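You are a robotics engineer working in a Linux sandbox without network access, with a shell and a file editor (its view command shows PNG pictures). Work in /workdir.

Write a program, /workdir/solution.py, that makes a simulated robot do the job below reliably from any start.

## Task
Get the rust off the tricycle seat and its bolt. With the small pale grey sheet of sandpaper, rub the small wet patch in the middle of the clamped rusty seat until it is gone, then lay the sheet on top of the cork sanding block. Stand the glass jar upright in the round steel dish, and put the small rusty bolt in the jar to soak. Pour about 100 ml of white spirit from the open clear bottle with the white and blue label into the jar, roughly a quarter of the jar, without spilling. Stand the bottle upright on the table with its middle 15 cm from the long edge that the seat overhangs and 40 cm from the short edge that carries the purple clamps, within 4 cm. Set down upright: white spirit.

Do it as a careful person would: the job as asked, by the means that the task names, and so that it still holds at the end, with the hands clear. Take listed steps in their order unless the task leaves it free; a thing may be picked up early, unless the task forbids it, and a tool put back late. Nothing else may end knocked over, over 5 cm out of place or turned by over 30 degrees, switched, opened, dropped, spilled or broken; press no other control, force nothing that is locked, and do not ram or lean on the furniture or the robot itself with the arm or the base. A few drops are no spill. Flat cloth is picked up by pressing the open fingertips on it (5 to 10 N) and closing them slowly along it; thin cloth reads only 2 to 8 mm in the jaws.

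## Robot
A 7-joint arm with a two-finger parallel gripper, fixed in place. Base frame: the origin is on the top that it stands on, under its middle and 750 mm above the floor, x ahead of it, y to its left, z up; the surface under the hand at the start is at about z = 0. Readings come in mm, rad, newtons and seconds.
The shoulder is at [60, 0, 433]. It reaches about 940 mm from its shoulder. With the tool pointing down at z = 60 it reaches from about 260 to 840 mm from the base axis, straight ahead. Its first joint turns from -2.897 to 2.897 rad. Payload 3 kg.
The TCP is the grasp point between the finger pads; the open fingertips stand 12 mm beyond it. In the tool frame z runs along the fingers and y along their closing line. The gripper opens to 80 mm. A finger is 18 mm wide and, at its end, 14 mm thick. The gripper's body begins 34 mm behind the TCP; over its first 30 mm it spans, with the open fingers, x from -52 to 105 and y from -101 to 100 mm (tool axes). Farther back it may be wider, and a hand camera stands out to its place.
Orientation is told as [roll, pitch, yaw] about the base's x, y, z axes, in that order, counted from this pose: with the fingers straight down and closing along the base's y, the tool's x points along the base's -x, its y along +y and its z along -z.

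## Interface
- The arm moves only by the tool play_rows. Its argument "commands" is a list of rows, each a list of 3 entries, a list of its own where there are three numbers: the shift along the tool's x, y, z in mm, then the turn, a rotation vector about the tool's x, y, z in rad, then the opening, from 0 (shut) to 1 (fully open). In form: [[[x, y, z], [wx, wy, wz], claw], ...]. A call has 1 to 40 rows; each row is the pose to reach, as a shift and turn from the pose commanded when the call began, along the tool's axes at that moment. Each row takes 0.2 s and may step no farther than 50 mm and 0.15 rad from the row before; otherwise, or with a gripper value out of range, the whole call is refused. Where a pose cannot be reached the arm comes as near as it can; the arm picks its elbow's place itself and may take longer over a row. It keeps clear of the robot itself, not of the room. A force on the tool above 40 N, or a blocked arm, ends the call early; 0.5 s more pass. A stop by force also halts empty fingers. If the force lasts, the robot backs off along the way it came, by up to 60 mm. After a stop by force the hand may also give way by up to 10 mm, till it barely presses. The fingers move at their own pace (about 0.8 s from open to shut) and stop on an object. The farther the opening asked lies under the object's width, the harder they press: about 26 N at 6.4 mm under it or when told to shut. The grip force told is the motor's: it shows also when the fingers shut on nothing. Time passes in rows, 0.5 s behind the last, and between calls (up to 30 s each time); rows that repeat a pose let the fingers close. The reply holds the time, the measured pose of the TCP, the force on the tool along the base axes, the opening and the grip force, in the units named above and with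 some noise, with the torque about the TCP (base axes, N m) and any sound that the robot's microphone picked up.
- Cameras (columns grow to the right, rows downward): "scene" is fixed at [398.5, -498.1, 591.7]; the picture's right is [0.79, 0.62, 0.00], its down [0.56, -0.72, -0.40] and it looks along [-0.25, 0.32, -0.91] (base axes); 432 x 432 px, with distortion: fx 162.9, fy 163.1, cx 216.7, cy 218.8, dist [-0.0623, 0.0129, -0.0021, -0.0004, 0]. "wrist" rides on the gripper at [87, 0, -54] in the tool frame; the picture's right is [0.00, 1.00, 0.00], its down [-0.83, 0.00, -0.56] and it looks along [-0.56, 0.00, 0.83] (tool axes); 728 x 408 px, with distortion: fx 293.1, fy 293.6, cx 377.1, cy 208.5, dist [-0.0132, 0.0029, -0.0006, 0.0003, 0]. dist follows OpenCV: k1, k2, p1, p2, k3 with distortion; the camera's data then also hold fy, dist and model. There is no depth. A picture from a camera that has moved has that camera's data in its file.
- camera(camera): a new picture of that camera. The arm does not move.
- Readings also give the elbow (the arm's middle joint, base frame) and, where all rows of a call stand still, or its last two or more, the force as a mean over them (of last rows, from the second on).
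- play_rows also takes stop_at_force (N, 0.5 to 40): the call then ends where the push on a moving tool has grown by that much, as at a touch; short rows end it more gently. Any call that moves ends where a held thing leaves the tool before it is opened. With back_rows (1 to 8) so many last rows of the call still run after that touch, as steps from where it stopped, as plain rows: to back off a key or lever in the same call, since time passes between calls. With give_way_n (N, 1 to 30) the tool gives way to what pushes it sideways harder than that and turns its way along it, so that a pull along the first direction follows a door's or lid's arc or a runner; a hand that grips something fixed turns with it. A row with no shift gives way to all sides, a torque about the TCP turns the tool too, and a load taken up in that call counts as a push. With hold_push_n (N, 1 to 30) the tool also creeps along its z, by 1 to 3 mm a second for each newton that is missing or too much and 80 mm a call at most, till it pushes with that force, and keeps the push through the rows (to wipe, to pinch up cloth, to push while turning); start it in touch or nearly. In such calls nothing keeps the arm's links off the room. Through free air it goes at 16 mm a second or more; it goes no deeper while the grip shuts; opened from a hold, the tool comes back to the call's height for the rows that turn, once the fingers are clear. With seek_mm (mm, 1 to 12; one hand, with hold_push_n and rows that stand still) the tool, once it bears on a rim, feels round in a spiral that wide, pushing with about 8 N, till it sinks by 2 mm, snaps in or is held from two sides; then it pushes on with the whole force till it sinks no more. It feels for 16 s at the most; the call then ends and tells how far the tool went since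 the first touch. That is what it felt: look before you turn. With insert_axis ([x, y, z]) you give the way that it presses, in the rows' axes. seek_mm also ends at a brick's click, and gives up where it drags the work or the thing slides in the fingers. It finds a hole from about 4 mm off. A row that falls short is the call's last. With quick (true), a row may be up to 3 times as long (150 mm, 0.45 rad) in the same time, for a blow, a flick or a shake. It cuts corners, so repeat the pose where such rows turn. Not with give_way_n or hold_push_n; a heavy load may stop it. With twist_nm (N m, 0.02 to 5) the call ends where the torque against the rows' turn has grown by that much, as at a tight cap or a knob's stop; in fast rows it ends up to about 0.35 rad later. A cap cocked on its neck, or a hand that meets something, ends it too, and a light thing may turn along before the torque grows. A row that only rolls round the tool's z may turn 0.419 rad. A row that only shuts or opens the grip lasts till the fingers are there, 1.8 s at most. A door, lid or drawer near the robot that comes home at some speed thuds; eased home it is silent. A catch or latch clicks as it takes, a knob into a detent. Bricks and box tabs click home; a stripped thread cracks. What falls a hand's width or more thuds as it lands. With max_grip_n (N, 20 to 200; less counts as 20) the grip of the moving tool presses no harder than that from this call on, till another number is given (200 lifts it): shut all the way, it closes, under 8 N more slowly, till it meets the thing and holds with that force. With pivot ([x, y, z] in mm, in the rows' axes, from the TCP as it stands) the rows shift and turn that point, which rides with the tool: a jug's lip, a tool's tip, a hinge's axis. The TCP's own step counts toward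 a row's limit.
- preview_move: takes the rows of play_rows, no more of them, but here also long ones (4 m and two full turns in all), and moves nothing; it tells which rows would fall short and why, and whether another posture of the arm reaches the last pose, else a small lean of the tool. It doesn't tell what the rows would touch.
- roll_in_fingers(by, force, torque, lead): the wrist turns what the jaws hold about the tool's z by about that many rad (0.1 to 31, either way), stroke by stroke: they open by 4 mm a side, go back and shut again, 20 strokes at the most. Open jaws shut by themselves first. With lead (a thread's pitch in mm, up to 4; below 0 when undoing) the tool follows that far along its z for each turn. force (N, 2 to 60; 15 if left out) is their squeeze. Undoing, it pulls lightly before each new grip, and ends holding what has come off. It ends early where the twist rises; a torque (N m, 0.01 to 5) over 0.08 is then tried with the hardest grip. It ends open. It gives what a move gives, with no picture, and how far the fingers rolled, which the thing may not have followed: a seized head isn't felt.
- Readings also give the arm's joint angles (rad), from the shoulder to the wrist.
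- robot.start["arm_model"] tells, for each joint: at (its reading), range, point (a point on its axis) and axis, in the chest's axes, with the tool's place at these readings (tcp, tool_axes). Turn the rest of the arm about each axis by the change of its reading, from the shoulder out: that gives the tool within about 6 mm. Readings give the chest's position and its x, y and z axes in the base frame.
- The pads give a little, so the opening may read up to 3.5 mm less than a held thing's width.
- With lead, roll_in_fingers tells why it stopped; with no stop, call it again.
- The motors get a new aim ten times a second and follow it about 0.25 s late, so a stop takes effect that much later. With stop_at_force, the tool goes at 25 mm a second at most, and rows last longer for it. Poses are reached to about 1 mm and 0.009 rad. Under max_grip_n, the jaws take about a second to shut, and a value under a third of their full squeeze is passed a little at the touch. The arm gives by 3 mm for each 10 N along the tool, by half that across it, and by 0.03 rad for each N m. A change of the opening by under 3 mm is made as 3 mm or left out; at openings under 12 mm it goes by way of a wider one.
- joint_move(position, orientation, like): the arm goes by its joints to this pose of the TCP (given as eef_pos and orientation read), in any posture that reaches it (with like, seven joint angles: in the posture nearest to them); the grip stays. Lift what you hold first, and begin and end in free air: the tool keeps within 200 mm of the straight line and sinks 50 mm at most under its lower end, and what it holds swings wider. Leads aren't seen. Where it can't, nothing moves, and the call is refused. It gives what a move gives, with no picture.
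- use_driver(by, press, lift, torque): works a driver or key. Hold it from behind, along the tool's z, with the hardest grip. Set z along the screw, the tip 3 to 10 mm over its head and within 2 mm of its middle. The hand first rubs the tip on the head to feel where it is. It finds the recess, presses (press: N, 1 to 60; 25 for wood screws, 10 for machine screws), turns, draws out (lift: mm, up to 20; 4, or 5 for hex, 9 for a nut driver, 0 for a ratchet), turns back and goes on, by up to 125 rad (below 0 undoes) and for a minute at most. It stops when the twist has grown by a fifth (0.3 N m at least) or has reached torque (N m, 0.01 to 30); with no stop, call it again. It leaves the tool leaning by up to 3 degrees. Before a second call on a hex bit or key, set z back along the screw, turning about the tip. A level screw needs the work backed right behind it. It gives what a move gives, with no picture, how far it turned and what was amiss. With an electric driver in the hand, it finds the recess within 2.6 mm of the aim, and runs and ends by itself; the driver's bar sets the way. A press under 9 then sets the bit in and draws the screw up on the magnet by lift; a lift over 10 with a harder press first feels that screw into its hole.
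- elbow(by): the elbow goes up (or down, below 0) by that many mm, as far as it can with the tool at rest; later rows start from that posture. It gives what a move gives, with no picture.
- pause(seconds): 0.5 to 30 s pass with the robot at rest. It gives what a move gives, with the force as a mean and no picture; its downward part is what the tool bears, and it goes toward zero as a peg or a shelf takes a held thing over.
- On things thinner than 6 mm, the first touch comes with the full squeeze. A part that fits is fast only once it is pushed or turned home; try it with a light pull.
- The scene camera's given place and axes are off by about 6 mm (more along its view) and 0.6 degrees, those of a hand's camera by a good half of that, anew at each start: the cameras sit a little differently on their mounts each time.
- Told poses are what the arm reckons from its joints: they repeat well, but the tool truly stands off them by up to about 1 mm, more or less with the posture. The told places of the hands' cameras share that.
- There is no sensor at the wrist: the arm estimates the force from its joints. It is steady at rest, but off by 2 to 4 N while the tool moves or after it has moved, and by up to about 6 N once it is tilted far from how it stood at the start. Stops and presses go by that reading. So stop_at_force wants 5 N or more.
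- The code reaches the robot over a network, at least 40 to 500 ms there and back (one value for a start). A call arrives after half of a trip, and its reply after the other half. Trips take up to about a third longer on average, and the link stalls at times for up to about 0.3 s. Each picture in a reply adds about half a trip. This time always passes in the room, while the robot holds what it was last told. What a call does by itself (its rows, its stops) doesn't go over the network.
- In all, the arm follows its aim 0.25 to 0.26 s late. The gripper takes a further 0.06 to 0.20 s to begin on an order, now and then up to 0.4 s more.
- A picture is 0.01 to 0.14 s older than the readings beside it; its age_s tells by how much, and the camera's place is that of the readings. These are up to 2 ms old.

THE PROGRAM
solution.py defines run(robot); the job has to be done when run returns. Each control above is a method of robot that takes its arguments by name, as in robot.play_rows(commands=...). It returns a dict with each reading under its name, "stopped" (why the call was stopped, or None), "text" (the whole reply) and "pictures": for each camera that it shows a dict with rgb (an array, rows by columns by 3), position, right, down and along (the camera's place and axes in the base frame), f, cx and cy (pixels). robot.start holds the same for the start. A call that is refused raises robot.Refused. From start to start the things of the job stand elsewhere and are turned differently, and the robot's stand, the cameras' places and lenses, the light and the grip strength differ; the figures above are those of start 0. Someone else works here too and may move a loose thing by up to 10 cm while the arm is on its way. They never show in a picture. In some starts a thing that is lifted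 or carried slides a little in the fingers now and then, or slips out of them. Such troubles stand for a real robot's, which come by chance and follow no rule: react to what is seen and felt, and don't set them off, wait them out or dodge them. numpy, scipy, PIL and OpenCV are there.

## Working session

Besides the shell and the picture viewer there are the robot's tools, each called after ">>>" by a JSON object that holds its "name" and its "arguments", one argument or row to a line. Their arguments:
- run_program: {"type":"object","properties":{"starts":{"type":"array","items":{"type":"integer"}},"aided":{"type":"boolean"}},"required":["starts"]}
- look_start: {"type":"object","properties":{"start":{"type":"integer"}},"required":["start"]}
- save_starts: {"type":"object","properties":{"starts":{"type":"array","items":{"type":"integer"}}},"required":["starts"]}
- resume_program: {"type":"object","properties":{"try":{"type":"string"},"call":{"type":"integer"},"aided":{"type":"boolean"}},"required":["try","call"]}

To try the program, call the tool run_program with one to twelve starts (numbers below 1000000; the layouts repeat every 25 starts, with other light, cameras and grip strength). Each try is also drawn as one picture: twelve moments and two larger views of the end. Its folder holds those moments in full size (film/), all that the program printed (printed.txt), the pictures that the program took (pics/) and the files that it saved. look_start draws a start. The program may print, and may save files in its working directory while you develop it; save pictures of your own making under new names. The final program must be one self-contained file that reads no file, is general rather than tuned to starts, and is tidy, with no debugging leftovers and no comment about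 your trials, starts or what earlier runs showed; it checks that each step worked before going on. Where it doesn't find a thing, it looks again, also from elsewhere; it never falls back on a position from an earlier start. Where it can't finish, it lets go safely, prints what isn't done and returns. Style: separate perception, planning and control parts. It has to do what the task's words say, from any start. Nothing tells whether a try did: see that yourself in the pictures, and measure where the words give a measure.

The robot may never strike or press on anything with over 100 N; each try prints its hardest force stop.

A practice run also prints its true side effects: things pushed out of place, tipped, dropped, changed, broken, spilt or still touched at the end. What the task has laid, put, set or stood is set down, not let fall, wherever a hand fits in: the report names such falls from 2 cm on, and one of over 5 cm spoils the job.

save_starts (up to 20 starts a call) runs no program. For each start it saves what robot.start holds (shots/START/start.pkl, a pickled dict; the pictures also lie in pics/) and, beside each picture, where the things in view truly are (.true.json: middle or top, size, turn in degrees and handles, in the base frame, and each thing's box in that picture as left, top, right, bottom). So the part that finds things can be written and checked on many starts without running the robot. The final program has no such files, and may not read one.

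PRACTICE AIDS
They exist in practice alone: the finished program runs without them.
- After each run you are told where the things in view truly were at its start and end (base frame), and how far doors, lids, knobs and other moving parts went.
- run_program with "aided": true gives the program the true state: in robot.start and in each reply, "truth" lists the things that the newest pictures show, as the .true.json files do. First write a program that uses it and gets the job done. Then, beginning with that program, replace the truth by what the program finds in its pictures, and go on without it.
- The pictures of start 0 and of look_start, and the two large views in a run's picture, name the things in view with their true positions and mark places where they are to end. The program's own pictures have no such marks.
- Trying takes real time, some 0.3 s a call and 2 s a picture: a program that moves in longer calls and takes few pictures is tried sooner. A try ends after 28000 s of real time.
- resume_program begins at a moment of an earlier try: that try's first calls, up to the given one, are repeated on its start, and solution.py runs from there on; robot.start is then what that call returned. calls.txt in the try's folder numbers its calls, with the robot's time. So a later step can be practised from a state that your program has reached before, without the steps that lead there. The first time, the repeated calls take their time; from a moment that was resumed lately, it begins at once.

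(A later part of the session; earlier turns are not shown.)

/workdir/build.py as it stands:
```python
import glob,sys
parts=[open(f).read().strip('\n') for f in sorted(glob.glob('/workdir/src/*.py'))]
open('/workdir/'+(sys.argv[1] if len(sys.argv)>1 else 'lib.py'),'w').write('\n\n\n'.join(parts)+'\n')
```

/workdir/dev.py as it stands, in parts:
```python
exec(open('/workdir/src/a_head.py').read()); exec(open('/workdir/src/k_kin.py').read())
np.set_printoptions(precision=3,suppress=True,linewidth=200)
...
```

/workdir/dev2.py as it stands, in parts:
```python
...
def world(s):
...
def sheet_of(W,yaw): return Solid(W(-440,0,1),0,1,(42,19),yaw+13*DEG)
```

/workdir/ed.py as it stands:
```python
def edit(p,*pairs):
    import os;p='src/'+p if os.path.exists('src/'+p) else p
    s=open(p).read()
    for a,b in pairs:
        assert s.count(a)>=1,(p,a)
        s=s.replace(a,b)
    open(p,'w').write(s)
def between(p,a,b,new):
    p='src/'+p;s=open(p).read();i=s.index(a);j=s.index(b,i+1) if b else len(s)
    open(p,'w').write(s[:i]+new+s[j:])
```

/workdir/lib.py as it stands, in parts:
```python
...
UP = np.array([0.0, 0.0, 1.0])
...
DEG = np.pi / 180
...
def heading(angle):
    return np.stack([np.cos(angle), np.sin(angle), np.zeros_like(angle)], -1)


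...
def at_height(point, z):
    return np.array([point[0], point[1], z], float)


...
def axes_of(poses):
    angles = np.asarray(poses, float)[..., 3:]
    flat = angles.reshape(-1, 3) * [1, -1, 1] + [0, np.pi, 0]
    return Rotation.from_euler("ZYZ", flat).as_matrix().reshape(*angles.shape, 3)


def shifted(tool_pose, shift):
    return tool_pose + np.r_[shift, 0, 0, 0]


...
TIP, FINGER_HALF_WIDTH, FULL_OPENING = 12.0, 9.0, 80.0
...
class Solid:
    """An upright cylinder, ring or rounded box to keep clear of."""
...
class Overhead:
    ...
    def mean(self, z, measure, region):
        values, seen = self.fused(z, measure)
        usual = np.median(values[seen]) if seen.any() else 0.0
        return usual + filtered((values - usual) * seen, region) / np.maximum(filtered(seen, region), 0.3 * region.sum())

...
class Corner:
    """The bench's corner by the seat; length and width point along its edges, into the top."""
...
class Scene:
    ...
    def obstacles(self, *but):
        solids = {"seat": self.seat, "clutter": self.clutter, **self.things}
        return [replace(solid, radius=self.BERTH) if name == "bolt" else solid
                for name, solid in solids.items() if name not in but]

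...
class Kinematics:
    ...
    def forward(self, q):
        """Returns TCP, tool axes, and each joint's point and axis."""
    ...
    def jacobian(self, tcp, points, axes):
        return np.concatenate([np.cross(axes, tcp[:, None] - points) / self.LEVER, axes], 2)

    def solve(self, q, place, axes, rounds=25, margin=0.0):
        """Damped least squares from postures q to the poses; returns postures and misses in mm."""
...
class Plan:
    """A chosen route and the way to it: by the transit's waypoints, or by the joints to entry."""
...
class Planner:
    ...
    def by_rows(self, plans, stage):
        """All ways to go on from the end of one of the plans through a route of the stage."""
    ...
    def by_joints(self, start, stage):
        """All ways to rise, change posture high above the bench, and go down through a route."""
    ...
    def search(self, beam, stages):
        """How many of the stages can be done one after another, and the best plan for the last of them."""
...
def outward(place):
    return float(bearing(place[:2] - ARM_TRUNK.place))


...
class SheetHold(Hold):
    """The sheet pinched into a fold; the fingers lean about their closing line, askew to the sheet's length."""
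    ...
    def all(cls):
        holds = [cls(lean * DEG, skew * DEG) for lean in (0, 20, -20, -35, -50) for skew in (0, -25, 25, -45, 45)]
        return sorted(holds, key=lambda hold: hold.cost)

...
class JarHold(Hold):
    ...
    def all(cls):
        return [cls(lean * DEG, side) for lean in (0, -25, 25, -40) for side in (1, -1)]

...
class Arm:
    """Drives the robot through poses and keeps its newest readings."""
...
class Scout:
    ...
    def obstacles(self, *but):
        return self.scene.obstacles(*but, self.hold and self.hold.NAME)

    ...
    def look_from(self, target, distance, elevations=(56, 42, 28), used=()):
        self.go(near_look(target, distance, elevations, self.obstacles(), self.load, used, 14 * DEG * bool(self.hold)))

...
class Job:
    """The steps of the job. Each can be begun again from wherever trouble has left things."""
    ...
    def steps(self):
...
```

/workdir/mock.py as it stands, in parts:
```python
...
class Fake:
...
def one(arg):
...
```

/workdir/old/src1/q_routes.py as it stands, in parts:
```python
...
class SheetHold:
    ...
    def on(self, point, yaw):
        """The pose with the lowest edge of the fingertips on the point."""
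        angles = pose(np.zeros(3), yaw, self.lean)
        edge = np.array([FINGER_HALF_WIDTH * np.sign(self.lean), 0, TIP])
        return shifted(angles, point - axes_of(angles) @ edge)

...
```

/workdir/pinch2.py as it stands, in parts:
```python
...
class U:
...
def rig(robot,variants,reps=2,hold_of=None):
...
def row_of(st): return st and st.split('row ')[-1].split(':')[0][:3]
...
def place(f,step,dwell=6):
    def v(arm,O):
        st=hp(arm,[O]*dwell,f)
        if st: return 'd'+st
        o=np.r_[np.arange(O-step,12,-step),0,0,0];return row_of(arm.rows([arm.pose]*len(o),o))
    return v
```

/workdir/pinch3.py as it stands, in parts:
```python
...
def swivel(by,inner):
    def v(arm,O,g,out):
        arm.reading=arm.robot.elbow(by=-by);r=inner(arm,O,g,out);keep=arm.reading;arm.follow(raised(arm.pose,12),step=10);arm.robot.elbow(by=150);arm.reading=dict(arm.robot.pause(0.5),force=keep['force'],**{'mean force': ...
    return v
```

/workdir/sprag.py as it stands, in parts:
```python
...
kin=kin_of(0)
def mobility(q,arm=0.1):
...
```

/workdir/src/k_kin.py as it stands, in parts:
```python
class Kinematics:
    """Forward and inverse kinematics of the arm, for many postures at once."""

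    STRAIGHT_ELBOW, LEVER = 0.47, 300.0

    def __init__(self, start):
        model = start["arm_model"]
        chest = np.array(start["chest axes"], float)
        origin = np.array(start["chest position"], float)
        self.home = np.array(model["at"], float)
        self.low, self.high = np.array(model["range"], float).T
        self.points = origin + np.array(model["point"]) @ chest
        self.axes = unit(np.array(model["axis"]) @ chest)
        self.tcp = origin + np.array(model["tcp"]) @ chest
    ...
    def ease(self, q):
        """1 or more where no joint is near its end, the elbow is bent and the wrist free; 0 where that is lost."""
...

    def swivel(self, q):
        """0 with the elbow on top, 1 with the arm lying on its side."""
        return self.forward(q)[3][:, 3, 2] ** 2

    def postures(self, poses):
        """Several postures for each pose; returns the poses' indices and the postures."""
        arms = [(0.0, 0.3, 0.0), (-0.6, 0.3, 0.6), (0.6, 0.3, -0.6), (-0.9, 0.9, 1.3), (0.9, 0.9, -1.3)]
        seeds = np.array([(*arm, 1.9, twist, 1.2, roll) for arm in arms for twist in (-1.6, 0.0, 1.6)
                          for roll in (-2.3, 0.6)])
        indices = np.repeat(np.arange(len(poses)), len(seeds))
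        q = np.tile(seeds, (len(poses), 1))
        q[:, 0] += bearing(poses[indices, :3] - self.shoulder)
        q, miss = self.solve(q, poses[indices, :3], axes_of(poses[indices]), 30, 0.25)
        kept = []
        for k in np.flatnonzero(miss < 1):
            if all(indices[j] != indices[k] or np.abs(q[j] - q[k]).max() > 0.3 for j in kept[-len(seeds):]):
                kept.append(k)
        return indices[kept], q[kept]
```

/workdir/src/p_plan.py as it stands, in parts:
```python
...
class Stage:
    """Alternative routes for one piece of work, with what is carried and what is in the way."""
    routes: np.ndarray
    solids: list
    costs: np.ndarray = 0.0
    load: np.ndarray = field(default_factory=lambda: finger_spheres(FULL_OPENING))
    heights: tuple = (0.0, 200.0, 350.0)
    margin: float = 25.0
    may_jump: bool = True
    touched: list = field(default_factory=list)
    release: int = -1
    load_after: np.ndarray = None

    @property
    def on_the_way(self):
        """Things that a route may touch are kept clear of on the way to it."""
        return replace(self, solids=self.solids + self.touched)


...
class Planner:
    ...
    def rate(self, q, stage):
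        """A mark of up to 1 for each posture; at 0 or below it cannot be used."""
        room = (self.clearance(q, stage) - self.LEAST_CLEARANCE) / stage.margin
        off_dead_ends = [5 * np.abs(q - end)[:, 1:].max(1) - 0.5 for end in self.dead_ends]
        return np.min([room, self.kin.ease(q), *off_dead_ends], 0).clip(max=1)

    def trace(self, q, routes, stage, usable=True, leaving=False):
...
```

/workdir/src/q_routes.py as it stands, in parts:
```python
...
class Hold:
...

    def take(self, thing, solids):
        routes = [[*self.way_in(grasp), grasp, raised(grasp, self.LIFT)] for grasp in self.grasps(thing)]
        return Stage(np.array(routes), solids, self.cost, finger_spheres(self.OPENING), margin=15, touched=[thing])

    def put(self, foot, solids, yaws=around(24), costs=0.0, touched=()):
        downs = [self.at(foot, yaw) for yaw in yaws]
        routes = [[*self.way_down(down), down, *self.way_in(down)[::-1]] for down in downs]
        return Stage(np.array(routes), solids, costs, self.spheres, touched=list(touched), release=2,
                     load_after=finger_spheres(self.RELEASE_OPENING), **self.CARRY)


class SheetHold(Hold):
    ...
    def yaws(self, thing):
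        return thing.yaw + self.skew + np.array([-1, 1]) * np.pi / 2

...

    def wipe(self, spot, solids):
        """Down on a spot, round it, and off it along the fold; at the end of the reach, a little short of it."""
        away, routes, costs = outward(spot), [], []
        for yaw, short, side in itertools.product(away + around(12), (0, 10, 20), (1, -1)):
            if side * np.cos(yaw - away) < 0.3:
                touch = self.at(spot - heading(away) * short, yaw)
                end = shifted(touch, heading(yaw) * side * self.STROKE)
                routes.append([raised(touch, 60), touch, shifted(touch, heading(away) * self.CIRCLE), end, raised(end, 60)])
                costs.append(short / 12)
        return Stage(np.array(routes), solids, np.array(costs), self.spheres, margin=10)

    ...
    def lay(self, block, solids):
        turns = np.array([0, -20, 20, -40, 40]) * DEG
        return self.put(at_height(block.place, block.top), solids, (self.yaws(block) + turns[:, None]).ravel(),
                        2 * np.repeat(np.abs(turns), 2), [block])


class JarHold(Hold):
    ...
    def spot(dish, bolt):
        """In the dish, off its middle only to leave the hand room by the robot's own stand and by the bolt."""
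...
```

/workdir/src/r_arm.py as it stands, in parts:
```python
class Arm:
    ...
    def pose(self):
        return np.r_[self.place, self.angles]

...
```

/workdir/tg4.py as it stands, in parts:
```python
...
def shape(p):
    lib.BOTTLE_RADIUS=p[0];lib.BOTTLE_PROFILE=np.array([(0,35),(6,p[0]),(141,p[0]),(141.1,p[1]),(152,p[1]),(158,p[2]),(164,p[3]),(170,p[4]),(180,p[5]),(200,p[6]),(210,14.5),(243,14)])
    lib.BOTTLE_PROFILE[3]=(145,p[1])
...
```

```bash
cd /workdir; cat > t19.py <<'EOF'
from sprag import *
import re
D=[]
for s in (275,287,282):
    for l in open(f'runs/063_start{s}/dev.txt'):
        m=re.search(r'(\[.*\]) (.*)',l)
        if not m or not l.startswith('lean'): continue
        r=m[2].split();b=12 if 'STOP' in r else np.mean([abs(float(x.split('/')[0])-float(x.split('/')[1])) for x in r])
        D.append((eval(m[1]),b,l.split()[3]))
D.append(([-0.,0.74,-0.,2.5,-0.,-0.1,0],0,'466'))
rows=[]
for q,b,o in D:
    v=[]
    for a in (0.1,0.3,1.0):
        W,C,tip=mobility(q,a);v+=[1/W[2,2],np.linalg.norm(W[2,:2])/W[2,2]]
    tcp,tool,P,A=[x[0] for x in kin.forward(np.array(q))]
    rows.append([b,*v,C[2,2]*1e6,np.linalg.norm(C[2,:2])/C[2,2],kin.swivel(np.array(q))[0],P[3,2],1/np.linalg.inv(C)[2,2]*1e6,np.linalg.inv(mobility(q,.3)[0])[2,2],float(o)])
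rows=np.array(rows);from scipy.stats import spearmanr
print([round(spearmanr(rows[:,0],rows[:,k])[0],2) for k in range(1,rows.shape[1])])
k=np.argsort(rows[:,5]);np.set_printoptions(precision=1)
for r in rows[k]: print(' '.join(f'{x:.2f}' if abs(x)<2 else f'{x:.0f}' for x in r[[0,1,3,5,7,8,9,11,13]]))
EOF
python t19.py
```

```text
[np.float64(0.56), np.float64(0.39), np.float64(0.56), np.float64(0.45), np.float64(0.5), np.float64(0.68), np.float64(-0.49), np.float64(0.71), np.float64(-0.51), np.float64(0.65), np.float64(-0.58), np.float64(0.68), np.float64(-0.06)]
0.33 5 6 11 54 1.02 0.53 19 0.34
0.00 5 6 11 52 1.07 0.47 18 0.31
0.00 6 8 13 42 1.14 0.47 16 0.34
0.33 6 8 13 44 1.08 0.63 18 -0.00
0.33 6 8 13 41 1.14 0.46 16 0.34
1.00 6 8 14 40 1.16 0.45 16 0.34
0.00 9 11 16 46 1.57 0.00 16 466
1.33 6 9 16 38 0.84 0.72 27 -0.57
1.00 7 9 16 35 1.25 0.49 15 0.01
2 8 10 17 34 1.28 0.46 14 0.00
0.67 8 10 17 33 1.29 0.45 14 -0.00
0.00 8 10 17 33 1.30 0.43 14 -0.00
0.00 8 10 18 31 1.32 0.41 14 0.00
1.67 8 11 18 29 1.28 0.38 13 0.31
12 10 13 19 33 1.72 0.00 14 0.00
0.00 7 11 19 31 1.00 0.53 22 -0.57
12 10 13 19 32 1.73 0.00 14 -0.00
12 10 13 20 32 1.71 0.01 14 0.00
12 11 13 20 31 1.75 0.01 14 0.51
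0.67 9 12 20 29 1.26 0.49 16 -0.34
4 9 11 20 29 1.37 0.30 13 0.00
0.00 9 13 20 31 1.38 0.00 17 0.00
1.00 10 13 20 30 1.39 0.00 16 -0.00
4 9 12 21 27 1.36 0.39 14 -0.30
0.67 9 12 21 28 1.24 0.51 17 -0.30
7 9 12 21 27 1.38 0.24 13 0.00
12 10 13 21 28 1.75 0.01 14 0.00
12 10 14 21 28 1.76 0.00 14 0.00
9 9 12 21 24 1.27 0.25 13 0.34
12 10 14 22 27 1.74 0.02 14 0.00
5 9 12 22 25 1.39 0.26 12 -0.00
12 9 13 22 26 1.39 0.16 13 -0.00
12 9 12 22 25 1.39 0.25 12 0.00
4 9 12 22 25 1.39 0.25 12 -0.00
9 9 12 22 25 1.39 0.25 12 0.00
1.67 10 14 22 29 1.33 0.00 20 -0.57
4 14 16 23 27 1.72 0.01 15 -0.30
5 14 16 23 27 1.72 0.00 15 -0.34
1.00 10 14 24 24 1.21 0.24 16 -0.51
6 14 17 24 26 1.68 0.03 14 -0.30
1.67 10 15 25 23 1.22 0.18 16 -0.51
0.33 12 16 26 22 1.49 0.23 13 -0.34
10 15 18 26 23 1.77 0.00 14 -0.34
5 12 16 27 20 1.46 0.25 12 -0.34
```

```bash
cd /workdir; cat >> t19.py <<'EOF'
def idx(q,w,dz=0,p=2):
    q=np.array(q,float)
    if dz:
        t,R=kin.forward(q)[:2];q=kin.solve(q,t[0]+UP*dz,R[0])[0][0]
    tcp,_,P,A=kin.forward(q);L=kin.jacobian(tcp,P,A)[0,:,:3];g=(L[:,2]*w)@L;return np.linalg.norm(g[:2])/g[2]**p
print()
for name,w,dz,p in (('uni',np.ones(7),0,2),('uni60',np.ones(7),60,2),('uni60 p1.5',np.ones(7),60,1.5),('w',np.array([1,1,1.3,1.3,2.2,2.2,2.2]),0,2),('w60',np.array([1,1,1.3,1.3,2.2,2.2,2.2]),60,2),('ww60',np.array([1,1,1,1,3,3,3]),60,2)):
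    v=np.array([idx(q,w,dz,p) for q,b,o in D]);k=np.argsort(v);print(name,round(spearmanr(v,rows[:,0])[0],2),' '.join(f'{v[j]:.2f}:{rows[j,0]:.0f}' for j in k))
EOF
python t19.py | tail -6
```

```text
uni 0.68 0.50:0 0.56:0 0.58:1 0.61:0 0.66:0 0.70:0 0.71:0 0.74:1 0.81:0 0.85:1 0.91:2 0.92:1 0.94:0 0.96:2 0.97:0 0.98:1 1.00:0 1.01:1 1.01:12 1.02:1 1.03:2 1.04:12 1.05:12 1.09:4 1.11:4 1.13:12 1.14:4 1.14:5 1.16:7 1.17:1 1.19:12 1.21:6 1.22:2 1.23:9 1.23:12 1.23:12 1.26:5 1.27:12 1.27:4 1.27:9 1.28:12 1.38:0 1.40:10 1.53:5
uni60 0.36 0.57:0 0.57:1 0.58:0 0.68:0 0.70:0 0.87:2 0.87:0 0.88:0 0.90:0 0.91:12 0.94:12 0.95:0 0.95:12 0.96:1 0.98:1 1.01:12 1.02:4 1.02:5 1.06:1 1.14:12 1.14:12 1.16:1 1.17:2 1.19:12 1.20:1 1.20:1 1.21:6 1.24:0 1.31:10 1.34:0 1.43:4 1.43:2 1.43:1 1.48:2 1.51:4 1.60:12 1.62:7 1.82:0 1.86:9 1.90:5 1.90:12 1.91:4 1.91:9 2.21:5
uni60 p1.5 0.55 0.68:1 0.74:0 0.81:0 0.87:0 0.87:0 0.93:0 0.99:0 1.00:0 1.04:1 1.07:2 1.12:1 1.16:0 1.17:12 1.17:1 1.18:1 1.19:12 1.19:12 1.20:2 1.20:1 1.22:1 1.24:4 1.24:5 1.24:0 1.24:12 1.31:0 1.34:1 1.34:12 1.34:12 1.35:4 1.35:2 1.36:6 1.37:12 1.39:2 1.43:4 1.45:10 1.50:7 1.50:12 1.53:9 1.61:5 1.62:12 1.63:4 1.63:9 1.65:0 1.82:5
w 0.73 0.37:0 0.41:0 0.43:1 0.48:0 0.53:0 0.55:0 0.57:1 0.64:0 0.67:0 0.68:1 0.74:2 0.74:1 0.77:0 0.82:0 0.82:1 0.86:1 0.87:2 0.88:0 0.91:2 0.92:1 0.92:4 0.94:4 1.00:7 1.01:12 1.01:1 1.03:12 1.04:12 1.05:12 1.07:2 1.07:9 1.08:5 1.09:12 1.09:4 1.09:9 1.18:12 1.20:4 1.20:5 1.21:12 1.22:12 1.24:12 1.24:6 1.27:0 1.40:5 1.48:10
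w60 0.54 0.42:1 0.42:0 0.50:0 0.52:0 0.58:0 0.66:0 0.66:0 0.68:0 0.73:1 0.83:2 0.83:1 0.91:12 0.92:0 0.92:2 0.94:12 0.94:1 0.94:1 0.95:1 0.95:12 0.98:0 0.99:1 1.05:12 1.06:0 1.07:4 1.07:5 1.13:12 1.14:12 1.16:2 1.17:4 1.17:12 1.20:1 1.23:4 1.24:6 1.26:2 1.34:7 1.35:12 1.38:10 1.52:9 1.54:5 1.55:12 1.56:4 1.56:9 1.64:0 1.95:5
ww60 0.38 0.44:1 0.53:0 0.57:0 0.58:0 0.67:0 0.69:0 0.73:2 0.82:0 0.84:0 0.85:0 0.86:1 0.86:12 0.89:12 0.89:1 0.90:12 1.02:1 1.03:12 1.04:4 1.05:5 1.06:12 1.07:12 1.10:12 1.12:2 1.13:1 1.17:1 1.17:0 1.20:1 1.23:6 1.25:1 1.25:2 1.26:0 1.33:12 1.34:10 1.35:4 1.39:2 1.40:7 1.46:4 1.57:9 1.63:12 1.63:5 1.64:4 1.64:9 1.88:0 2.28:5
```

```bash
cd /workdir; python - <<'EOF'
from ed import *
edit('k_kin.py',('''    STRAIGHT_ELBOW, LEVER = 0.47, 300.0
''','''    STRAIGHT_ELBOW, LEVER = 0.47, 300.0
    SOFTNESS = np.array([1.0, 1.0, 1.3, 1.3, 2.2, 2.2, 2.2])
'''),('''    def swivel(self, q):''','''    def chatter(self, q):
        """From about 0.9 on, a push straight down chatters: the arm gives little along it, and skids in giving."""
        tcp, _, points, axes = self.forward(q)
        levers = self.jacobian(tcp, points, axes)[..., :3]
        give = np.einsum("nj,njk->nk", self.SOFTNESS * levers[..., 2], levers)
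        return np.linalg.norm(give[:, :2], axis=1) / give[:, 2] ** 2

    def swivel(self, q):'''))
edit('p_plan.py',('''    load_after: np.ndarray = None
''','''    load_after: np.ndarray = None
    pressed: float = None
'''),('''        off_dead_ends = [5 * np.abs(q - end)[:, 1:].max(1) - 0.5 for end in self.dead_ends]
        return np.min([room, self.kin.ease(q), *off_dead_ends], 0).clip(max=1)
''','''        marks = [room, self.kin.ease(q), *(5 * np.abs(q - end)[:, 1:].max(1) - 0.5 for end in self.dead_ends)]
        if stage.pressed is not None:
            in_touch = self.kin.forward(q)[0][:, 2] < stage.pressed + TIP + 5
            marks.append(np.where(in_touch, np.exp(10 * (0.8 - self.kin.chatter(q).clip(max=1.3))), 1))
        return np.min(marks, 0).clip(max=1)
'''),('''    """Alternative routes for one piece of work, with what is carried and what is in the way."""''','''    """Alternative routes for one piece of work: what is carried, what is in the way, and any height pressed on."""'''))
edit('q_routes.py',('''    def wipe(self, spot, solids):''','''    def take(self, thing, solids):
        return replace(super().take(thing, solids), pressed=thing.place[2])

    def wipe(self, spot, solids):'''),
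('''np.array(costs), self.spheres, margin=10)''','''np.array(costs), self.spheres, margin=10, pressed=spot[2])'''),
('''        return self.put(at_height(block.place, block.top), solids, (self.yaws(block) + turns[:, None]).ravel(),
                        2 * np.repeat(np.abs(turns), 2), [block])''','''        stage = self.put(at_height(block.place, block.top), solids, (self.yaws(block) + turns[:, None]).ravel(),
                         2 * np.repeat(np.abs(turns), 2), [block])
        return replace(stage, pressed=block.top)'''))
EOF
python build.py; cat mock_hooks.py; cat > mock2.py <<'EOF'
import mock,sys,lib
from mock import *
st=Job.steps.fget;Job.steps=property(lambda s:st(s)[:3])
touch=Arm.touch;LOG=[]
def t(s,down,*a):
    touch(s,down,*a);k=s.robot.kin;q=k.solve(s.joints,down[:3],axes_of(down))[0];h=s.robot.job.scout.hold
    LOG.append(f"{k.chatter(q)[0]:.2f}/sw{k.swivel(q)[0]:.2f}"+(f" lean{h.lean/DEG:.0f} skew{h.skew/DEG:.0f}" if h and len(LOG)==1 else ''))
Arm.touch=t
def two(a): LOG.clear();return one(a)+'  '+' '.join(LOG)
if __name__=='__main__':
    with Pool(2) as p:
        for o in p.imap(two,sys.argv[1:]): print(o,flush=True)
EOF
export OMP_NUM_THREADS=1 OPENBLAS_NUM_THREADS=1; time python mock2.py 0 3 4 6 7 10 12 17 21 13 8 22
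```

```text
job.inspect_seat=seat
sc.look_for=lambda n,*a:sc.things[n]
vars(sc).setdefault("vacated",{})
def gauge(tilts,least,most):
    for t in tilts: job.pouring.tip(t)
    return (140. if job.pouring.full is None else 42.),1
job.pouring.gauge=gauge

class FakePatch:
    place=W(-619,239,16)
    def rest(s,v): return 0,s.place
def find_patch(): seat(W(-630,235,16));return FakePatch()
job.find_patch=find_patch
BottleHold.refit=lambda s,v:None
0 11s sim84 ease0.42 rub_p:.... lay_s:.  1.04/sw0.01 0.15/sw0.00 lean0 skew0 0.36/sw0.00
3 8s sim82 ease0.57 rub_p:.... lay_s:.  1.03/sw0.07 0.18/sw0.12 lean0 skew0 0.25/sw0.01
4 22s sim96 ease0.53 rub_p:.1!.. lay_s:j.  0.99/sw0.00 0.14/sw0.03 lean0 skew-25 0.23/sw0.25
6 9s sim82 ease0.98 rub_p:.... lay_s:.  0.98/sw0.19 0.21/sw0.23 lean0 skew0 0.27/sw0.03
7 23s sim98 ease0.81 rub_p:.1j!j.. lay_s:.  0.78/sw0.40 0.20/sw0.00 lean0 skew-25 0.17/sw0.03
10 17s sim77 ease0.21 rub_p:.5!.. lay_s:.  0.93/sw0.01 0.23/sw0.02 lean0 skew-45 0.26/sw0.04
12 19s sim83 ease0.28 rub_p:.!.. lay_s:.  1.20/sw0.00 0.17/sw0.01 lean0 skew0 0.60/sw0.00
17 12s sim90 ease0.83 rub_p:.1j!.j. lay_s:.  0.78/sw0.41 0.16/sw0.32 lean0 skew-25 0.38/sw0.03
21 11s sim94 ease1.00 rub_p:.7!.. lay_s:.FAIL(the sheet does not lie well on the block)  0.93/sw0.01 0.21/sw0.12 lean-35 skew0 0.38/sw0.03
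13 11s sim84 ease0.81 rub_p:.... lay_s:j.  0.66/sw0.00 0.10/sw0.02 lean0 skew0 0.18/sw0.03
8 6s sim86 ease0.61 rub_p:.2j!.. lay_s:.  0.60/sw0.00 0.10/sw0.28 lean0 skew25 0.25/sw0.06
22 11s sim79 ease1.03 rub_p:.... lay_s:.  0.61/sw0.00 0.10/sw0.06 lean0 skew0 0.17/sw0.02
real	1m24.550s
user	2m37.720s
sys	0m1.593s
```

```bash
cd /workdir; cat > t20.py <<'EOF'
from pinch2 import *
import mock
def go(S):
    robot=mock.Fake(S);job=Job(robot);sc=job.scene;W,yaw,th,fx=world(S);pl=job.scout.planner;arm=job.arm;kin=pl.kin
    sc.things=dict(th,sheet=replace(sheet_of(W,yaw),place=W(-440,0,0)))
    hid={2:(-284,-117),5:(-448,-189),7:(-487,-87),19:(-470,-197),21:(-432,-169),22:(-486,-61)}
    sc.things.setdefault('bolt',Solid(W(*hid.get(S,(-500,-60)),0) if S else np.array([69.,-160,0]),6,29.))
    sc.seat=Solid(W(-622,240,16),85,16);sc.clutter=U(fx);sc.corner=Corner(W(-720,270,0),heading(yaw),heading(yaw-np.pi/2));sc.middle=W(-440,0,0)
    robot.job=job;job.scout.look_from(W(-619,239,16),165,(22,27,34,45));out=[]
    for hold in SheetHold.all():
        if hold.cost>1.3: continue
        st=replace(hold.take(sc.things['sheet'],sc.obstacles('sheet')),pressed=None);start=Plan(-1,arm.pose[None],arm.joints)
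        for p in pl.by_joints(start,st)+pl.by_rows([start],st):
            g=p.route[2];q=kin.solve(p.posture,g[:3],axes_of(g))[0];out.append((kin.chatter(q)[0],f"l{hold.lean/DEG:.0f}s{hold.skew/DEG:.0f} m{p.mark:.2f} sw{kin.swivel(q)[0]:.2f}",p.mark-hold.cost-0.5*kin.swivel(q)[0]))
    out.sort();front=[]
    for c,t,m in out:
        if not front or m>front[-1][2]+0.1: front.append((c,t,m))
    return f"{S}: "+' | '.join(f"{c:.2f} {t}" for c,t,m in front)
if __name__=='__main__':
    from multiprocessing import Pool
    with Pool(2) as p:
        for o in p.imap(go,[int(a) for a in sys.argv[1:]]): print(o,flush=True)
EOF
export OMP_NUM_THREADS=1 OPENBLAS_NUM_THREADS=1; python t20.py 0 3 4 6 10 12 21; python - <<'EOF'
from ed import *
edit('k_kin.py',('''        arms = [(0.0, 0.3, 0.0), (-0.6, 0.3, 0.6), (0.6, 0.3, -0.6), (-0.9, 0.9, 1.3), (0.9, 0.9, -1.3)]
''','''        arms = [(0.0, 0.3, 0.0), (-0.6, 0.3, 0.6), (0.6, 0.3, -0.6), (-0.9, 0.9, 1.3), (0.9, 0.9, -1.3),
                (-1.3, 1.2, 1.4), (1.3, 1.2, -1.4)]
'''))
EOF
python build.py; echo; python t20.py 0 3 4 6 10 12 21
```

```text
0: 0.38 l0s-25 m-1.00 sw0.72 | 0.43 l0s25 m0.93 sw0.70 | 0.83 l0s0 m0.78 sw0.43 | 1.01 l0s0 m0.82 sw0.29 | 1.04 l0s0 m0.92 sw0.01 | 1.05 l0s0 m1.26 sw0.00
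3: 0.60 l20s0 m-0.77 sw0.71 | 0.75 l0s-25 m-0.13 sw0.51 | 0.87 l-35s0 m1.41 sw0.34 | 1.01 l0s0 m1.01 sw0.04
4: 0.84 l0s0 m-0.32 sw0.00 | 0.90 l0s-25 m0.47 sw0.02 | 0.91 l0s-25 m0.60 sw0.02 | 0.93 l0s0 m0.63 sw0.01 | 0.97 l0s0 m0.91 sw0.01 | 0.99 l0s0 m1.01 sw0.00
6: 0.69 l-35s0 m1.41 sw0.47 | 0.85 l0s-25 m0.93 sw0.41 | 0.95 l0s0 m0.39 sw0.07 | 0.97 l0s0 m0.50 sw0.02 | 0.99 l0s0 m1.33 sw0.17
10: 0.47 l-20s25 m-1.44 sw0.69 | 0.64 l0s-45 m-0.12 sw0.57 | 0.69 l0s-45 m0.81 sw0.54 | 0.93 l0s-45 m1.02 sw0.28
12: 0.67 l-20s0 m-0.93 sw0.67 | 0.82 l-20s0 m0.83 sw0.35 | 1.17 l0s-25 m0.68 sw0.04 | 1.20 l0s0 m0.74 sw0.00
21: 0.71 l-35s0 m-0.30 sw0.47 | 0.89 l-35s0 m0.32 sw0.27 | 0.90 l-35s0 m1.16 sw0.00 | 0.93 l-35s0 m1.34 sw0.01

0: 0.38 l0s-45 m-1.03 sw0.72 | 0.38 l0s-25 m-1.00 sw0.72 | 0.43 l0s25 m0.93 sw0.70 | 0.83 l0s0 m0.78 sw0.43 | 1.01 l0s0 m0.82 sw0.29 | 1.04 l0s0 m0.92 sw0.01 | 1.05 l0s0 m1.26 sw0.00
3: 0.60 l20s0 m-0.77 sw0.71 | 0.75 l0s-25 m-0.13 sw0.51 | 0.87 l0s0 m-0.28 sw0.44 | 0.87 l-35s0 m1.41 sw0.34 | 1.01 l0s0 m1.01 sw0.04
4: 0.84 l0s0 m-0.32 sw0.00 | 0.90 l0s-25 m0.47 sw0.02 | 0.91 l0s-25 m0.60 sw0.02 | 0.93 l0s0 m0.63 sw0.01 | 0.97 l0s0 m0.91 sw0.01 | 0.99 l0s0 m1.01 sw0.00
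6: 0.69 l-35s0 m1.41 sw0.47 | 0.85 l0s-25 m0.93 sw0.41 | 0.95 l0s0 m0.39 sw0.07 | 0.97 l0s0 m0.50 sw0.02 | 0.99 l0s0 m1.33 sw0.17
10: 0.47 l-20s25 m-1.44 sw0.69 | 0.64 l0s-45 m-0.12 sw0.57 | 0.69 l0s-45 m0.81 sw0.54 | 0.93 l0s-45 m1.02 sw0.28
12: 0.41 l-20s0 m-1.46 sw0.79 | 0.67 l-20s0 m-0.93 sw0.67 | 0.82 l-20s0 m0.83 sw0.35 | 1.17 l0s-25 m0.68 sw0.04 | 1.20 l0s0 m0.74 sw0.00
21: 0.71 l-35s0 m-0.30 sw0.47 | 0.89 l-35s0 m0.32 sw0.27 | 0.90 l-35s0 m1.16 sw0.00 | 0.93 l-35s0 m1.34 sw0.01
```

```bash
cd /workdir; python - <<'EOF'
from ed import *
edit('k_kin.py',(''',
                (-1.3, 1.2, 1.4), (1.3, 1.2, -1.4)]
''',''']
'''))
EOF
python build.py; cat >> pinch2.py <<'EOF'
def planar():
    sw=Kinematics.swivel;Kinematics.swivel=lambda s,q:6*sw(s,q);Kinematics.chatter=lambda s,q:np.zeros(len(q))
def dive(depth,step,drift=0,lead=1):
    def v(arm,O):
        o=np.r_[np.arange(O-step,12,-step),0,0,0];out=heading(outward(arm.place));n=len(o)
        return row_of(arm.rows([shifted(arm.pose,-UP*depth*min((i+1)/lead,1)+out*drift*min(i+1,n-2)) for i in range(n)],o))
    return v
def dragged(f,step,radial,along,dwell=5):
    def v(arm,O):
        o=np.r_[[O]*dwell,np.arange(O-step,12,-step),0,0,0];d=heading(outward(arm.place))*radial+arm.axes[:,1]*along
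        return row_of(arm.rows([shifted(arm.pose,d*min(i+1,dwell+1)) for i in range(len(o))],o,hold_push_n=float(np.clip(arm.idle_push+f,1,12)),insert_axis=(arm.axes.T@-UP).tolist()))
    return v
EOF
cat > solution.py <<'EOF'
import sys;sys.path.insert(0,"/workdir")
from pinch2 import *
def run(robot):
    planar()
    rig(robot,{'G2/4.5':dive(2,4.5),'G2/9':dive(2,9),'G1.3/6':dive(1.3,6),'H2/6in':dive(2,6,-1.5),'Iin':dragged(5.5,6,-2,0),'Jalong':dragged(5.5,6,0,2)})
EOF
```

```text
(no output)
```

>>> {"name": "run_program", "arguments": {
  "starts": [300,307,312,304],
  "aided": true
}}

```text
start 300: the program ran to its end; ended at 306 s after 155 calls; force stops 16, the hardest at 40 N; side effects: none; picture: runs/064_start300/film.png
truly, at the start (base frame, mm): sandpaper middle [354.0, -184.0, 1.0], its own corners [[360.0, -138.0, 0.0], [315.0, -209.0, 0.0], [347.0, -229.0, 0.0], [392.0, -158.0, 0.0]], 100% lying open; sanding block middle [455.0, -281.0, 15.0], turned -117.0 degrees; glass jar middle [332.0, 158.0, 50.0], turned -11.0 degrees; steel parts dish middle [156.0, -243.0, 21.0], turned 32.0 degrees; white spirit bottle middle [367.0, -418.0, 122.0], turned 123.0 degrees; work table top [43.0, -495.0, 0.0], turned -135.0 degrees; tricycle seat middle [632.0, -208.0, 8.0], turned -135.0 degrees; side bar clamp middle [609.0, -51.0, -112.0], turned -122.0 degrees; side clamp release lever middle [630.0, -18.0, -40.0], turned to -0.0 degrees (shut 0.0, open 12.0)
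truly, at the end (base frame, mm): sandpaper middle [315.0, -240.0, 5.0], its own corners [[315.0, -201.0, 9.0], [282.0, -261.0, 9.0], [315.0, -280.0, 9.0], [348.0, -220.0, 10.0]], 95% lying open; sanding block middle [455.0, -281.0, 15.0], turned -117.0 degrees; glass jar middle [332.0, 158.0, 50.0], turned -11.0 degrees; steel parts dish middle [156.0, -243.0, 21.0], turned 32.0 degrees; white spirit bottle middle [367.0, -418.0, 122.0], turned 123.0 degrees; work table top [43.0, -495.0, 0.0], turned -135.0 degrees; battery pack middle [64.0, -403.0, 28.0], turned -135.0 degrees; tricycle seat middle [632.0, -208.0, 8.0], turned -135.0 degrees; battery pack middle [189.0, -539.0, 28.0], turned 43.0 degrees; work lamp middle [189.0, -539.0, 142.0], turned 43.0 degrees; side bar clamp middle [609.0, -51.0, -112.0], turned -122.0 degrees; cordless drill middle [44.0, -423.0, 146.0], turned -135.0 degrees; lamp head middle [194.0, -535.0, 218.0], turned to 0.0 degrees (shut -30.0, open 30.0); cordless drill gear slider middle [51.0, -416.0, 238.0], slid to 0.0 (shut 0.0, open 14.0); corner bar clamp middle [729.0, -162.0, -112.0], turned -133.0 degrees
truly, parts that move: side clamp release lever turns from 0 (shut) to 12 (open) degrees: -0 at the start, -0 to -0 on the way, -0 at the end; side clamp jaw slides from 0 (shut) to 195 (open) mm: 45.6 at the start, 45.6 to 45.6 on the way, 45.6 at the end; lamp head turns from -30 (shut) to 30 (open) degrees: 0 at the start, 0 to 0 on the way, 0 at the end; cordless drill gear slider slides from 0 (shut) to 14 (open) mm: 0 at the start, 0 to 0 on the way, 0 at the end

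start 307: the program ran to its end; ended at 481 s after 232 calls; force stops 29, the hardest at 40 N; side effects: none; picture: runs/064_start307/film.png
truly, at the start (base frame, mm): sandpaper middle [361.0, 177.0, 1.0], its own corners [[315.0, 183.0, 0.0], [386.0, 139.0, 0.0], [406.0, 171.0, 0.0], [335.0, 215.0, 0.0]], 100% lying open; sanding block middle [619.0, 237.0, 15.0], turned 46.0 degrees; glass jar middle [180.0, 319.0, 50.0], turned -161.0 degrees; steel parts dish middle [298.0, -68.0, 21.0], turned -33.0 degrees; rusty bolt middle [266.0, 149.0, 15.0], turned 42.0 degrees; white spirit bottle middle [573.0, 106.0, 122.0], turned -45.0 degrees; work table top [672.0, -134.0, 0.0], turned -45.0 degrees; side bar clamp middle [228.0, 433.0, -112.0], turned -32.0 degrees; tricycle seat middle [385.0, 455.0, 8.0], turned -45.0 degrees
truly, at the end (base frame, mm): sandpaper middle [379.0, 167.0, 6.0], its own corners [[340.0, 169.0, 15.0], [399.0, 133.0, 14.0], [419.0, 165.0, 14.0], [360.0, 202.0, 14.0]], 96% lying open; sanding block middle [619.0, 237.0, 15.0], turned 46.0 degrees; glass jar middle [180.0, 319.0, 50.0], turned -161.0 degrees; steel parts dish middle [298.0, -68.0, 21.0], turned -33.0 degrees; rusty bolt middle [266.0, 149.0, 15.0], turned 42.0 degrees; white spirit bottle middle [573.0, 106.0, 122.0], turned -45.0 degrees; tricycle seat middle [385.0, 455.0, 8.0], turned -45.0 degrees; side bar clamp middle [228.0, 433.0, -112.0], turned -32.0 degrees; battery pack middle [580.0, -113.0, 28.0], turned -45.0 degrees; side clamp release lever middle [194.0, 453.0, -40.0], turned to -0.0 degrees (shut 0.0, open 12.0); lamp button middle [700.0, 30.0, 145.0], slid to -0.0 (shut 0.0, open 4.0); side clamp jaw middle [199.0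, 450.0, -72.0], slid to 45.6 (shut 0.0, open 195.0); battery pack middle [716.0, 12.0, 28.0], turned 133.0 degrees; work lamp middle [716.0, 12.0, 142.0], turned 133.0 degrees; cordless drill middle [599.0, -132.0, 146.0], turned -45.0 degrees; lamp head middle [712.0, 17.0, 218.0], turned to 0.0 degrees (shut -30.0, open 30.0)
truly, parts that move: side clamp release lever turns from 0 (shut) to 12 (open) degrees: -0 at the start, -0 to -0 on the way, -0 at the end; side clamp jaw slides from 0 (shut) to 195 (open) mm: 45.6 at the start, 45.6 to 45.6 on the way, 45.6 at the end; lamp button slides from 0 (shut) to 4 (open) mm: -0 at the start, -0 to -0 on the way, -0 at the end; cordless drill reversing slider slides from 0 (shut) to 6 (open) mm: 0 at the start, 0 to 0 on the way, 0 at the end; lamp head turns from -30 (shut) to 30 (open) degrees: 0 at the start, 0 to 0 on the way, 0 at the end; corner clamp jaw slides from 0 (shut) to 195 (open) mm: 45.6 at the start, 45.6 to 45.6 on the way, 45.6 at the end; cordless drill gear slider slides from 0 (shut) to 14 (open) mm: 0 at the start, 0 to 0 on the way, 0 at the end

start 312: the program ran to its end; ended at 241 s after 133 calls; force stops 22, the hardest at 40 N; side effects: none; picture: runs/064_start312/film.png
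truly, at the start (base frame, mm): sandpaper middle [380.0, 70.0, 1.0], its own corners [[352.0, 107.0, 0.0], [371.0, 25.0, 0.0], [408.0, 33.0, 0.0], [389.0, 115.0, 0.0]], 100% lying open; sanding block middle [470.0, 56.0, 15.0], turned 13.0 degrees; glass jar middle [107.0, 275.0, 50.0], turned -153.0 degrees; steel parts dish middle [168.0, -203.0, 21.0], turned -82.0 degrees; white spirit bottle middle [498.0, -163.0, 122.0], turned -175.0 degrees; work table top [380.0, -370.0, 0.0], turned -90.0 degrees; lamp head middle [515.0, -291.0, 218.0], turned to 0.0 degrees (shut -30.0, open 30.0); cordless drill gear slider middle [330.0, -308.0, 238.0], slid to 0.0 (shut 0.0, open 14.0); lamp button middle [516.0, -274.0, 145.0], slid to -0.0 (shut 0.0, open 4.0); cordless drill middle [330.0, -318.0, 146.0], turned -90.0 degrees; work lamp middle [515.0, -298.0, 142.0], turned 88.0 degrees; grey primer can cap middle [588.0, -405.0, 186.0], turned -80.0 degrees; battery pack middle [515.0, -298.0, 28.0], turned 88.0 degrees; battery pack middle [330.0, -290.0, 28.0], turned -90.0 degrees
truly, at the end (base frame, mm): sandpaper middle [358.0, 131.0, 8.0], its own corners [[333.0, 157.0, 19.0], [347.0, 97.0, 20.0], [384.0, 105.0, 19.0], [370.0, 167.0, 19.0]], 89% lying open; sanding block middle [470.0, 56.0, 15.0], turned 13.0 degrees; glass jar middle [107.0, 275.0, 50.0], turned -153.0 degrees; steel parts dish middle [168.0, -203.0, 21.0], turned -82.0 degrees; white spirit bottle middle [498.0, -163.0, 122.0], turned -175.0 degrees; side bar clamp middle [467.0, 345.0, -112.0], turned -77.0 degrees; tricycle seat middle [594.0, 250.0, 8.0], turned -90.0 degrees; side clamp jaw middle [459.0, 377.0, -72.0], slid to 45.6 (shut 0.0, open 195.0); corner bar clamp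 middle [630.0, 351.0, -112.0], turned -88.0 degrees; battery pack middle [330.0, -290.0, 28.0], turned -90.0 degrees
truly, parts that move: lamp head turns from -30 (shut) to 30 (open) degrees: 0 at the start, 0 to 0 on the way, 0 at the end; cordless drill gear slider slides from 0 (shut) to 14 (open) mm: 0 at the start, 0 to 0 on the way, 0 at the end; lamp button slides from 0 (shut) to 4 (open) mm: -0 at the start, -0 to -0 on the way, -0 at the end; side clamp release lever turns from 0 (shut) to 12 (open) degrees: -0 at the start, -0 to -0 on the way, -0 at the end; side clamp jaw slides from 0 (shut) to 195 (open) mm: 45.6 at the start, 45.6 to 45.6 on the way, 45.6 at the end; corner clamp jaw slides from 0 (shut) to 195 (open) mm: 45.6 at the start, 45.6 to 45.6 on the way, 45.6 at the end

start 304: the program ran to its end; ended at 457 s after 220 calls; force stops 23, the hardest at 40 N; side effects: none; picture: runs/064_start304/film.png
truly, at the start (base frame, mm): sandpaper middle [219.0, 318.0, 1.0], its own corners [[174.0, 324.0, 0.0], [245.0, 280.0, 0.0], [265.0, 312.0, 0.0], [194.0, 357.0, 0.0]], 100% lying open; sanding block middle [505.0, 349.0, 15.0], turned -40.0 degrees; glass jar middle [59.0, 293.0, 50.0], turned 114.0 degrees; steel parts dish middle [249.0, -7.0, 21.0], turned -149.0 degrees; rusty bolt middle [268.0, 339.0, 15.0], turned -3.0 degrees; white spirit bottle middle [368.0, 373.0, 122.0], turned 39.0 degrees; work table top [530.0, 7.0, 0.0], turned -45.0 degrees; side bar clamp middle [86.0, 574.0, -112.0], turned -32.0 degrees; tricycle seat middle [243.0, 597.0, 8.0], turned -45.0 degrees
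truly, at the end (base frame, mm): sandpaper middle [195.0, 294.0, 8.0], its own corners [[192.0, 309.0, 10.0], [190.0, 287.0, 2.0], [197.0, 281.0, 15.0], [200.0, 306.0, 10.0]], 35% lying open; sanding block middle [505.0, 349.0, 15.0], turned -40.0 degrees; glass jar middle [59.0, 293.0, 50.0], turned 114.0 degrees; steel parts dish middle [249.0, -7.0, 21.0], turned -149.0 degrees; rusty bolt middle [268.0, 339.0, 15.0], turned -3.0 degrees; white spirit bottle middle [368.0, 373.0, 122.0], turned 39.0 degrees; work table top [530.0, 7.0, 0.0], turned -45.0 degrees; side bar clamp middle [86.0, 574.0, -112.0], turned -32.0 degrees; tricycle seat middle [243.0, 597.0, 8.0], turned -45.0 degrees; side clamp release lever middle [53.0, 594.0, -40.0], turned to -0.0 degrees (shut 0.0, open 12.0); side clamp jaw middle [58.0, 592.0, -72.0], slid to 45.6 (shut 0.0, open 195.0); battery pack middle [438.0, 28.0, 28.0], turned -45.0 degrees; side clamp trigger middle [12.0, 620.0, -93.0], turned to -0.0 degrees (shut 0.0, open 17.0); cordless drill middle [458.0, 9.0, 146.0], turned -45.0 degrees; battery pack middle [575.0, 153.0, 28.0], turned 133.0 degrees; corner bar clamp middle [198.0, 694.0, -112.0], turned -43.0 degrees
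truly, parts that move: side clamp release lever turns from 0 (shut) to 12 (open) degrees: -0 at the start, -0 to -0 on the way, -0 at the end; side clamp jaw slides from 0 (shut) to 195 (open) mm: 45.6 at the start, 45.6 to 45.6 on the way, 45.6 at the end; lamp head turns from -30 (shut) to 30 (open) degrees: 0 at the start, 0 to 0 on the way, 0 at the end; side clamp trigger turns from 0 (shut) to 17 (open) degrees: -0 at the start, -0 to -0 on the way, -0 at the end; corner clamp release lever turns from 0 (shut) to 12 (open) degrees: -0 at the start, -0 to -0 on the way, -0 at the end; corner clamp jaw slides from 0 (shut) to 195 (open) mm: 45.6 at the start, 45.6 to 45.6 on the way, 45.6 at the end
```

```bash
cd /workdir; for s in 300 307 312 304; do echo == $s; cut -c1-130 runs/064_start$s/dev.txt | grep -v '^  '; done
```

```text
== 300
lean 0.0 skew 0.0 r 398.9636574927596 [-0.3  0.4 -0.1  2.8  0.7  0.  -0.6]
G2/4.5 no stop=4 from L84 z1 w 31.4 31.4 grip 0 L81 z9
G2/9 no stop=3 from L82 z7 w 23.7 23.7 grip 0 L70 z17
G1.3/6 no stop=5 from L78 z10 w 17.6 17.6 grip 0 L67 z14
H2/6in OK stop=8 from L70 z20 w 2.2 2.2 grip 36 L38 z44
Iin no stop=11 from L68 z19 w 12.5 12.5 grip 0 L67 z16
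Jalong no stop=5 from L69 z18 w 50.2 50.2 grip 0 L69 z18
G2/4.5 no stop=3 from L63 z21 w 35.2 35.2 grip 0 L68 z17
walked off
== 307
lean 0.0 skew 0.0 r 402.05720985949256 [ 0.6  0.3 -0.   2.8  0.3 -0.  -0.7]
G2/9 no stop=2 from L84 z1 w 32.9 33.2 grip 0 L84 z1
G1.3/6 no stop=5 from L84 z1 w 20.3 20.3 grip 0 L84 z1
H2/6in OK stop=None from L84 z1 w 2.1 2.1 grip 21 L38 z43
Iin no stop=10 from L79 z8 w 20.3 20.3 grip 0 L71 z16
Jalong no stop=5 from L64 z21 w 49.7 49.7 grip 0 L65 z21
G2/4.5 no stop=3 from L64 z21 w 35.7 35.7 grip 0 L69 z14
G2/9 no stop=2 from L70 z13 w 30.4 30.4 grip 0 L70 z13
G1.3/6 no stop=3 from L63 z21 w 31.1 31.1 grip 0 L68 z15
H2/6in OK stop=None from L68 z16 w 2.1 2.1 grip 21 L37 z43
Iin no stop=8 from L67 z18 w 31.1 31.1 grip 0 L70 z14
Jalong OK stop=14 from L68 z18 w 2.1 2.1 grip 21 L38 z43
G2/4.5 no stop=3 from L67 z18 w 36.0 36.0 grip 0 L69 z15
== 312
lean 0.0 skew 0.0 r 386.393581727233 [ 0.2  0.3 -0.   2.9 -0.2 -0.1  0.1]
G2/4.5 no stop=3 from L84 z1 w 36.2 36.2 grip 0 L84 z1
G2/9 no stop=2 from L84 z1 w 30.5 30.5 grip 0 L80 z9
G1.3/6 OK stop=None from L76 z11 w 2.2 2.2 grip 31 L38 z44
H2/6in OK stop=None from L68 z17 w 2.0 2.0 grip 31 L38 z43
Iin no stop=10 from L64 z21 w 18.8 18.8 grip 0 L67 z14
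Jalong no stop=5 from L67 z14 w 50.2 50.2 grip 0 L67 z14
walked off
== 304
lean 0.0 skew 0.0 r 386.1152677633974 [ 1.1  0.3  0.   2.8 -0.  -0.   0.1]
Iin OK stop=None from L84 z1 w 2.0 2.0 grip 41 L43 z21
Jalong OK stop=None from L66 z12 w 2.0 2.0 grip 41 L38 z43
G2/4.5 no stop=4 from L66 z21 w 31.0 31.0 grip 0 L68 z16
G2/9 OK stop=5 from L65 z21 w 2.3 2.3 grip 6 L38 z43
G1.3/6 OK stop=None from L68 z18 w 2.0 2.0 grip 41 L38 z42
H2/6in OK stop=None from L72 z11 w 2.0 2.0 grip 41 L39 z42
Iin OK stop=14 from L66 z16 w 2.0 2.0 grip 41 L38 z54
Jalong OK stop=None from L46 z17 w 2.6 2.6 grip 41 L36 z42
G2/4.5 OK stop=None from L38 z13 w 5.2 2.9 grip 41 L27 z53
Traceback (most recent call last):
lib.FellShort: the arm fell short
```

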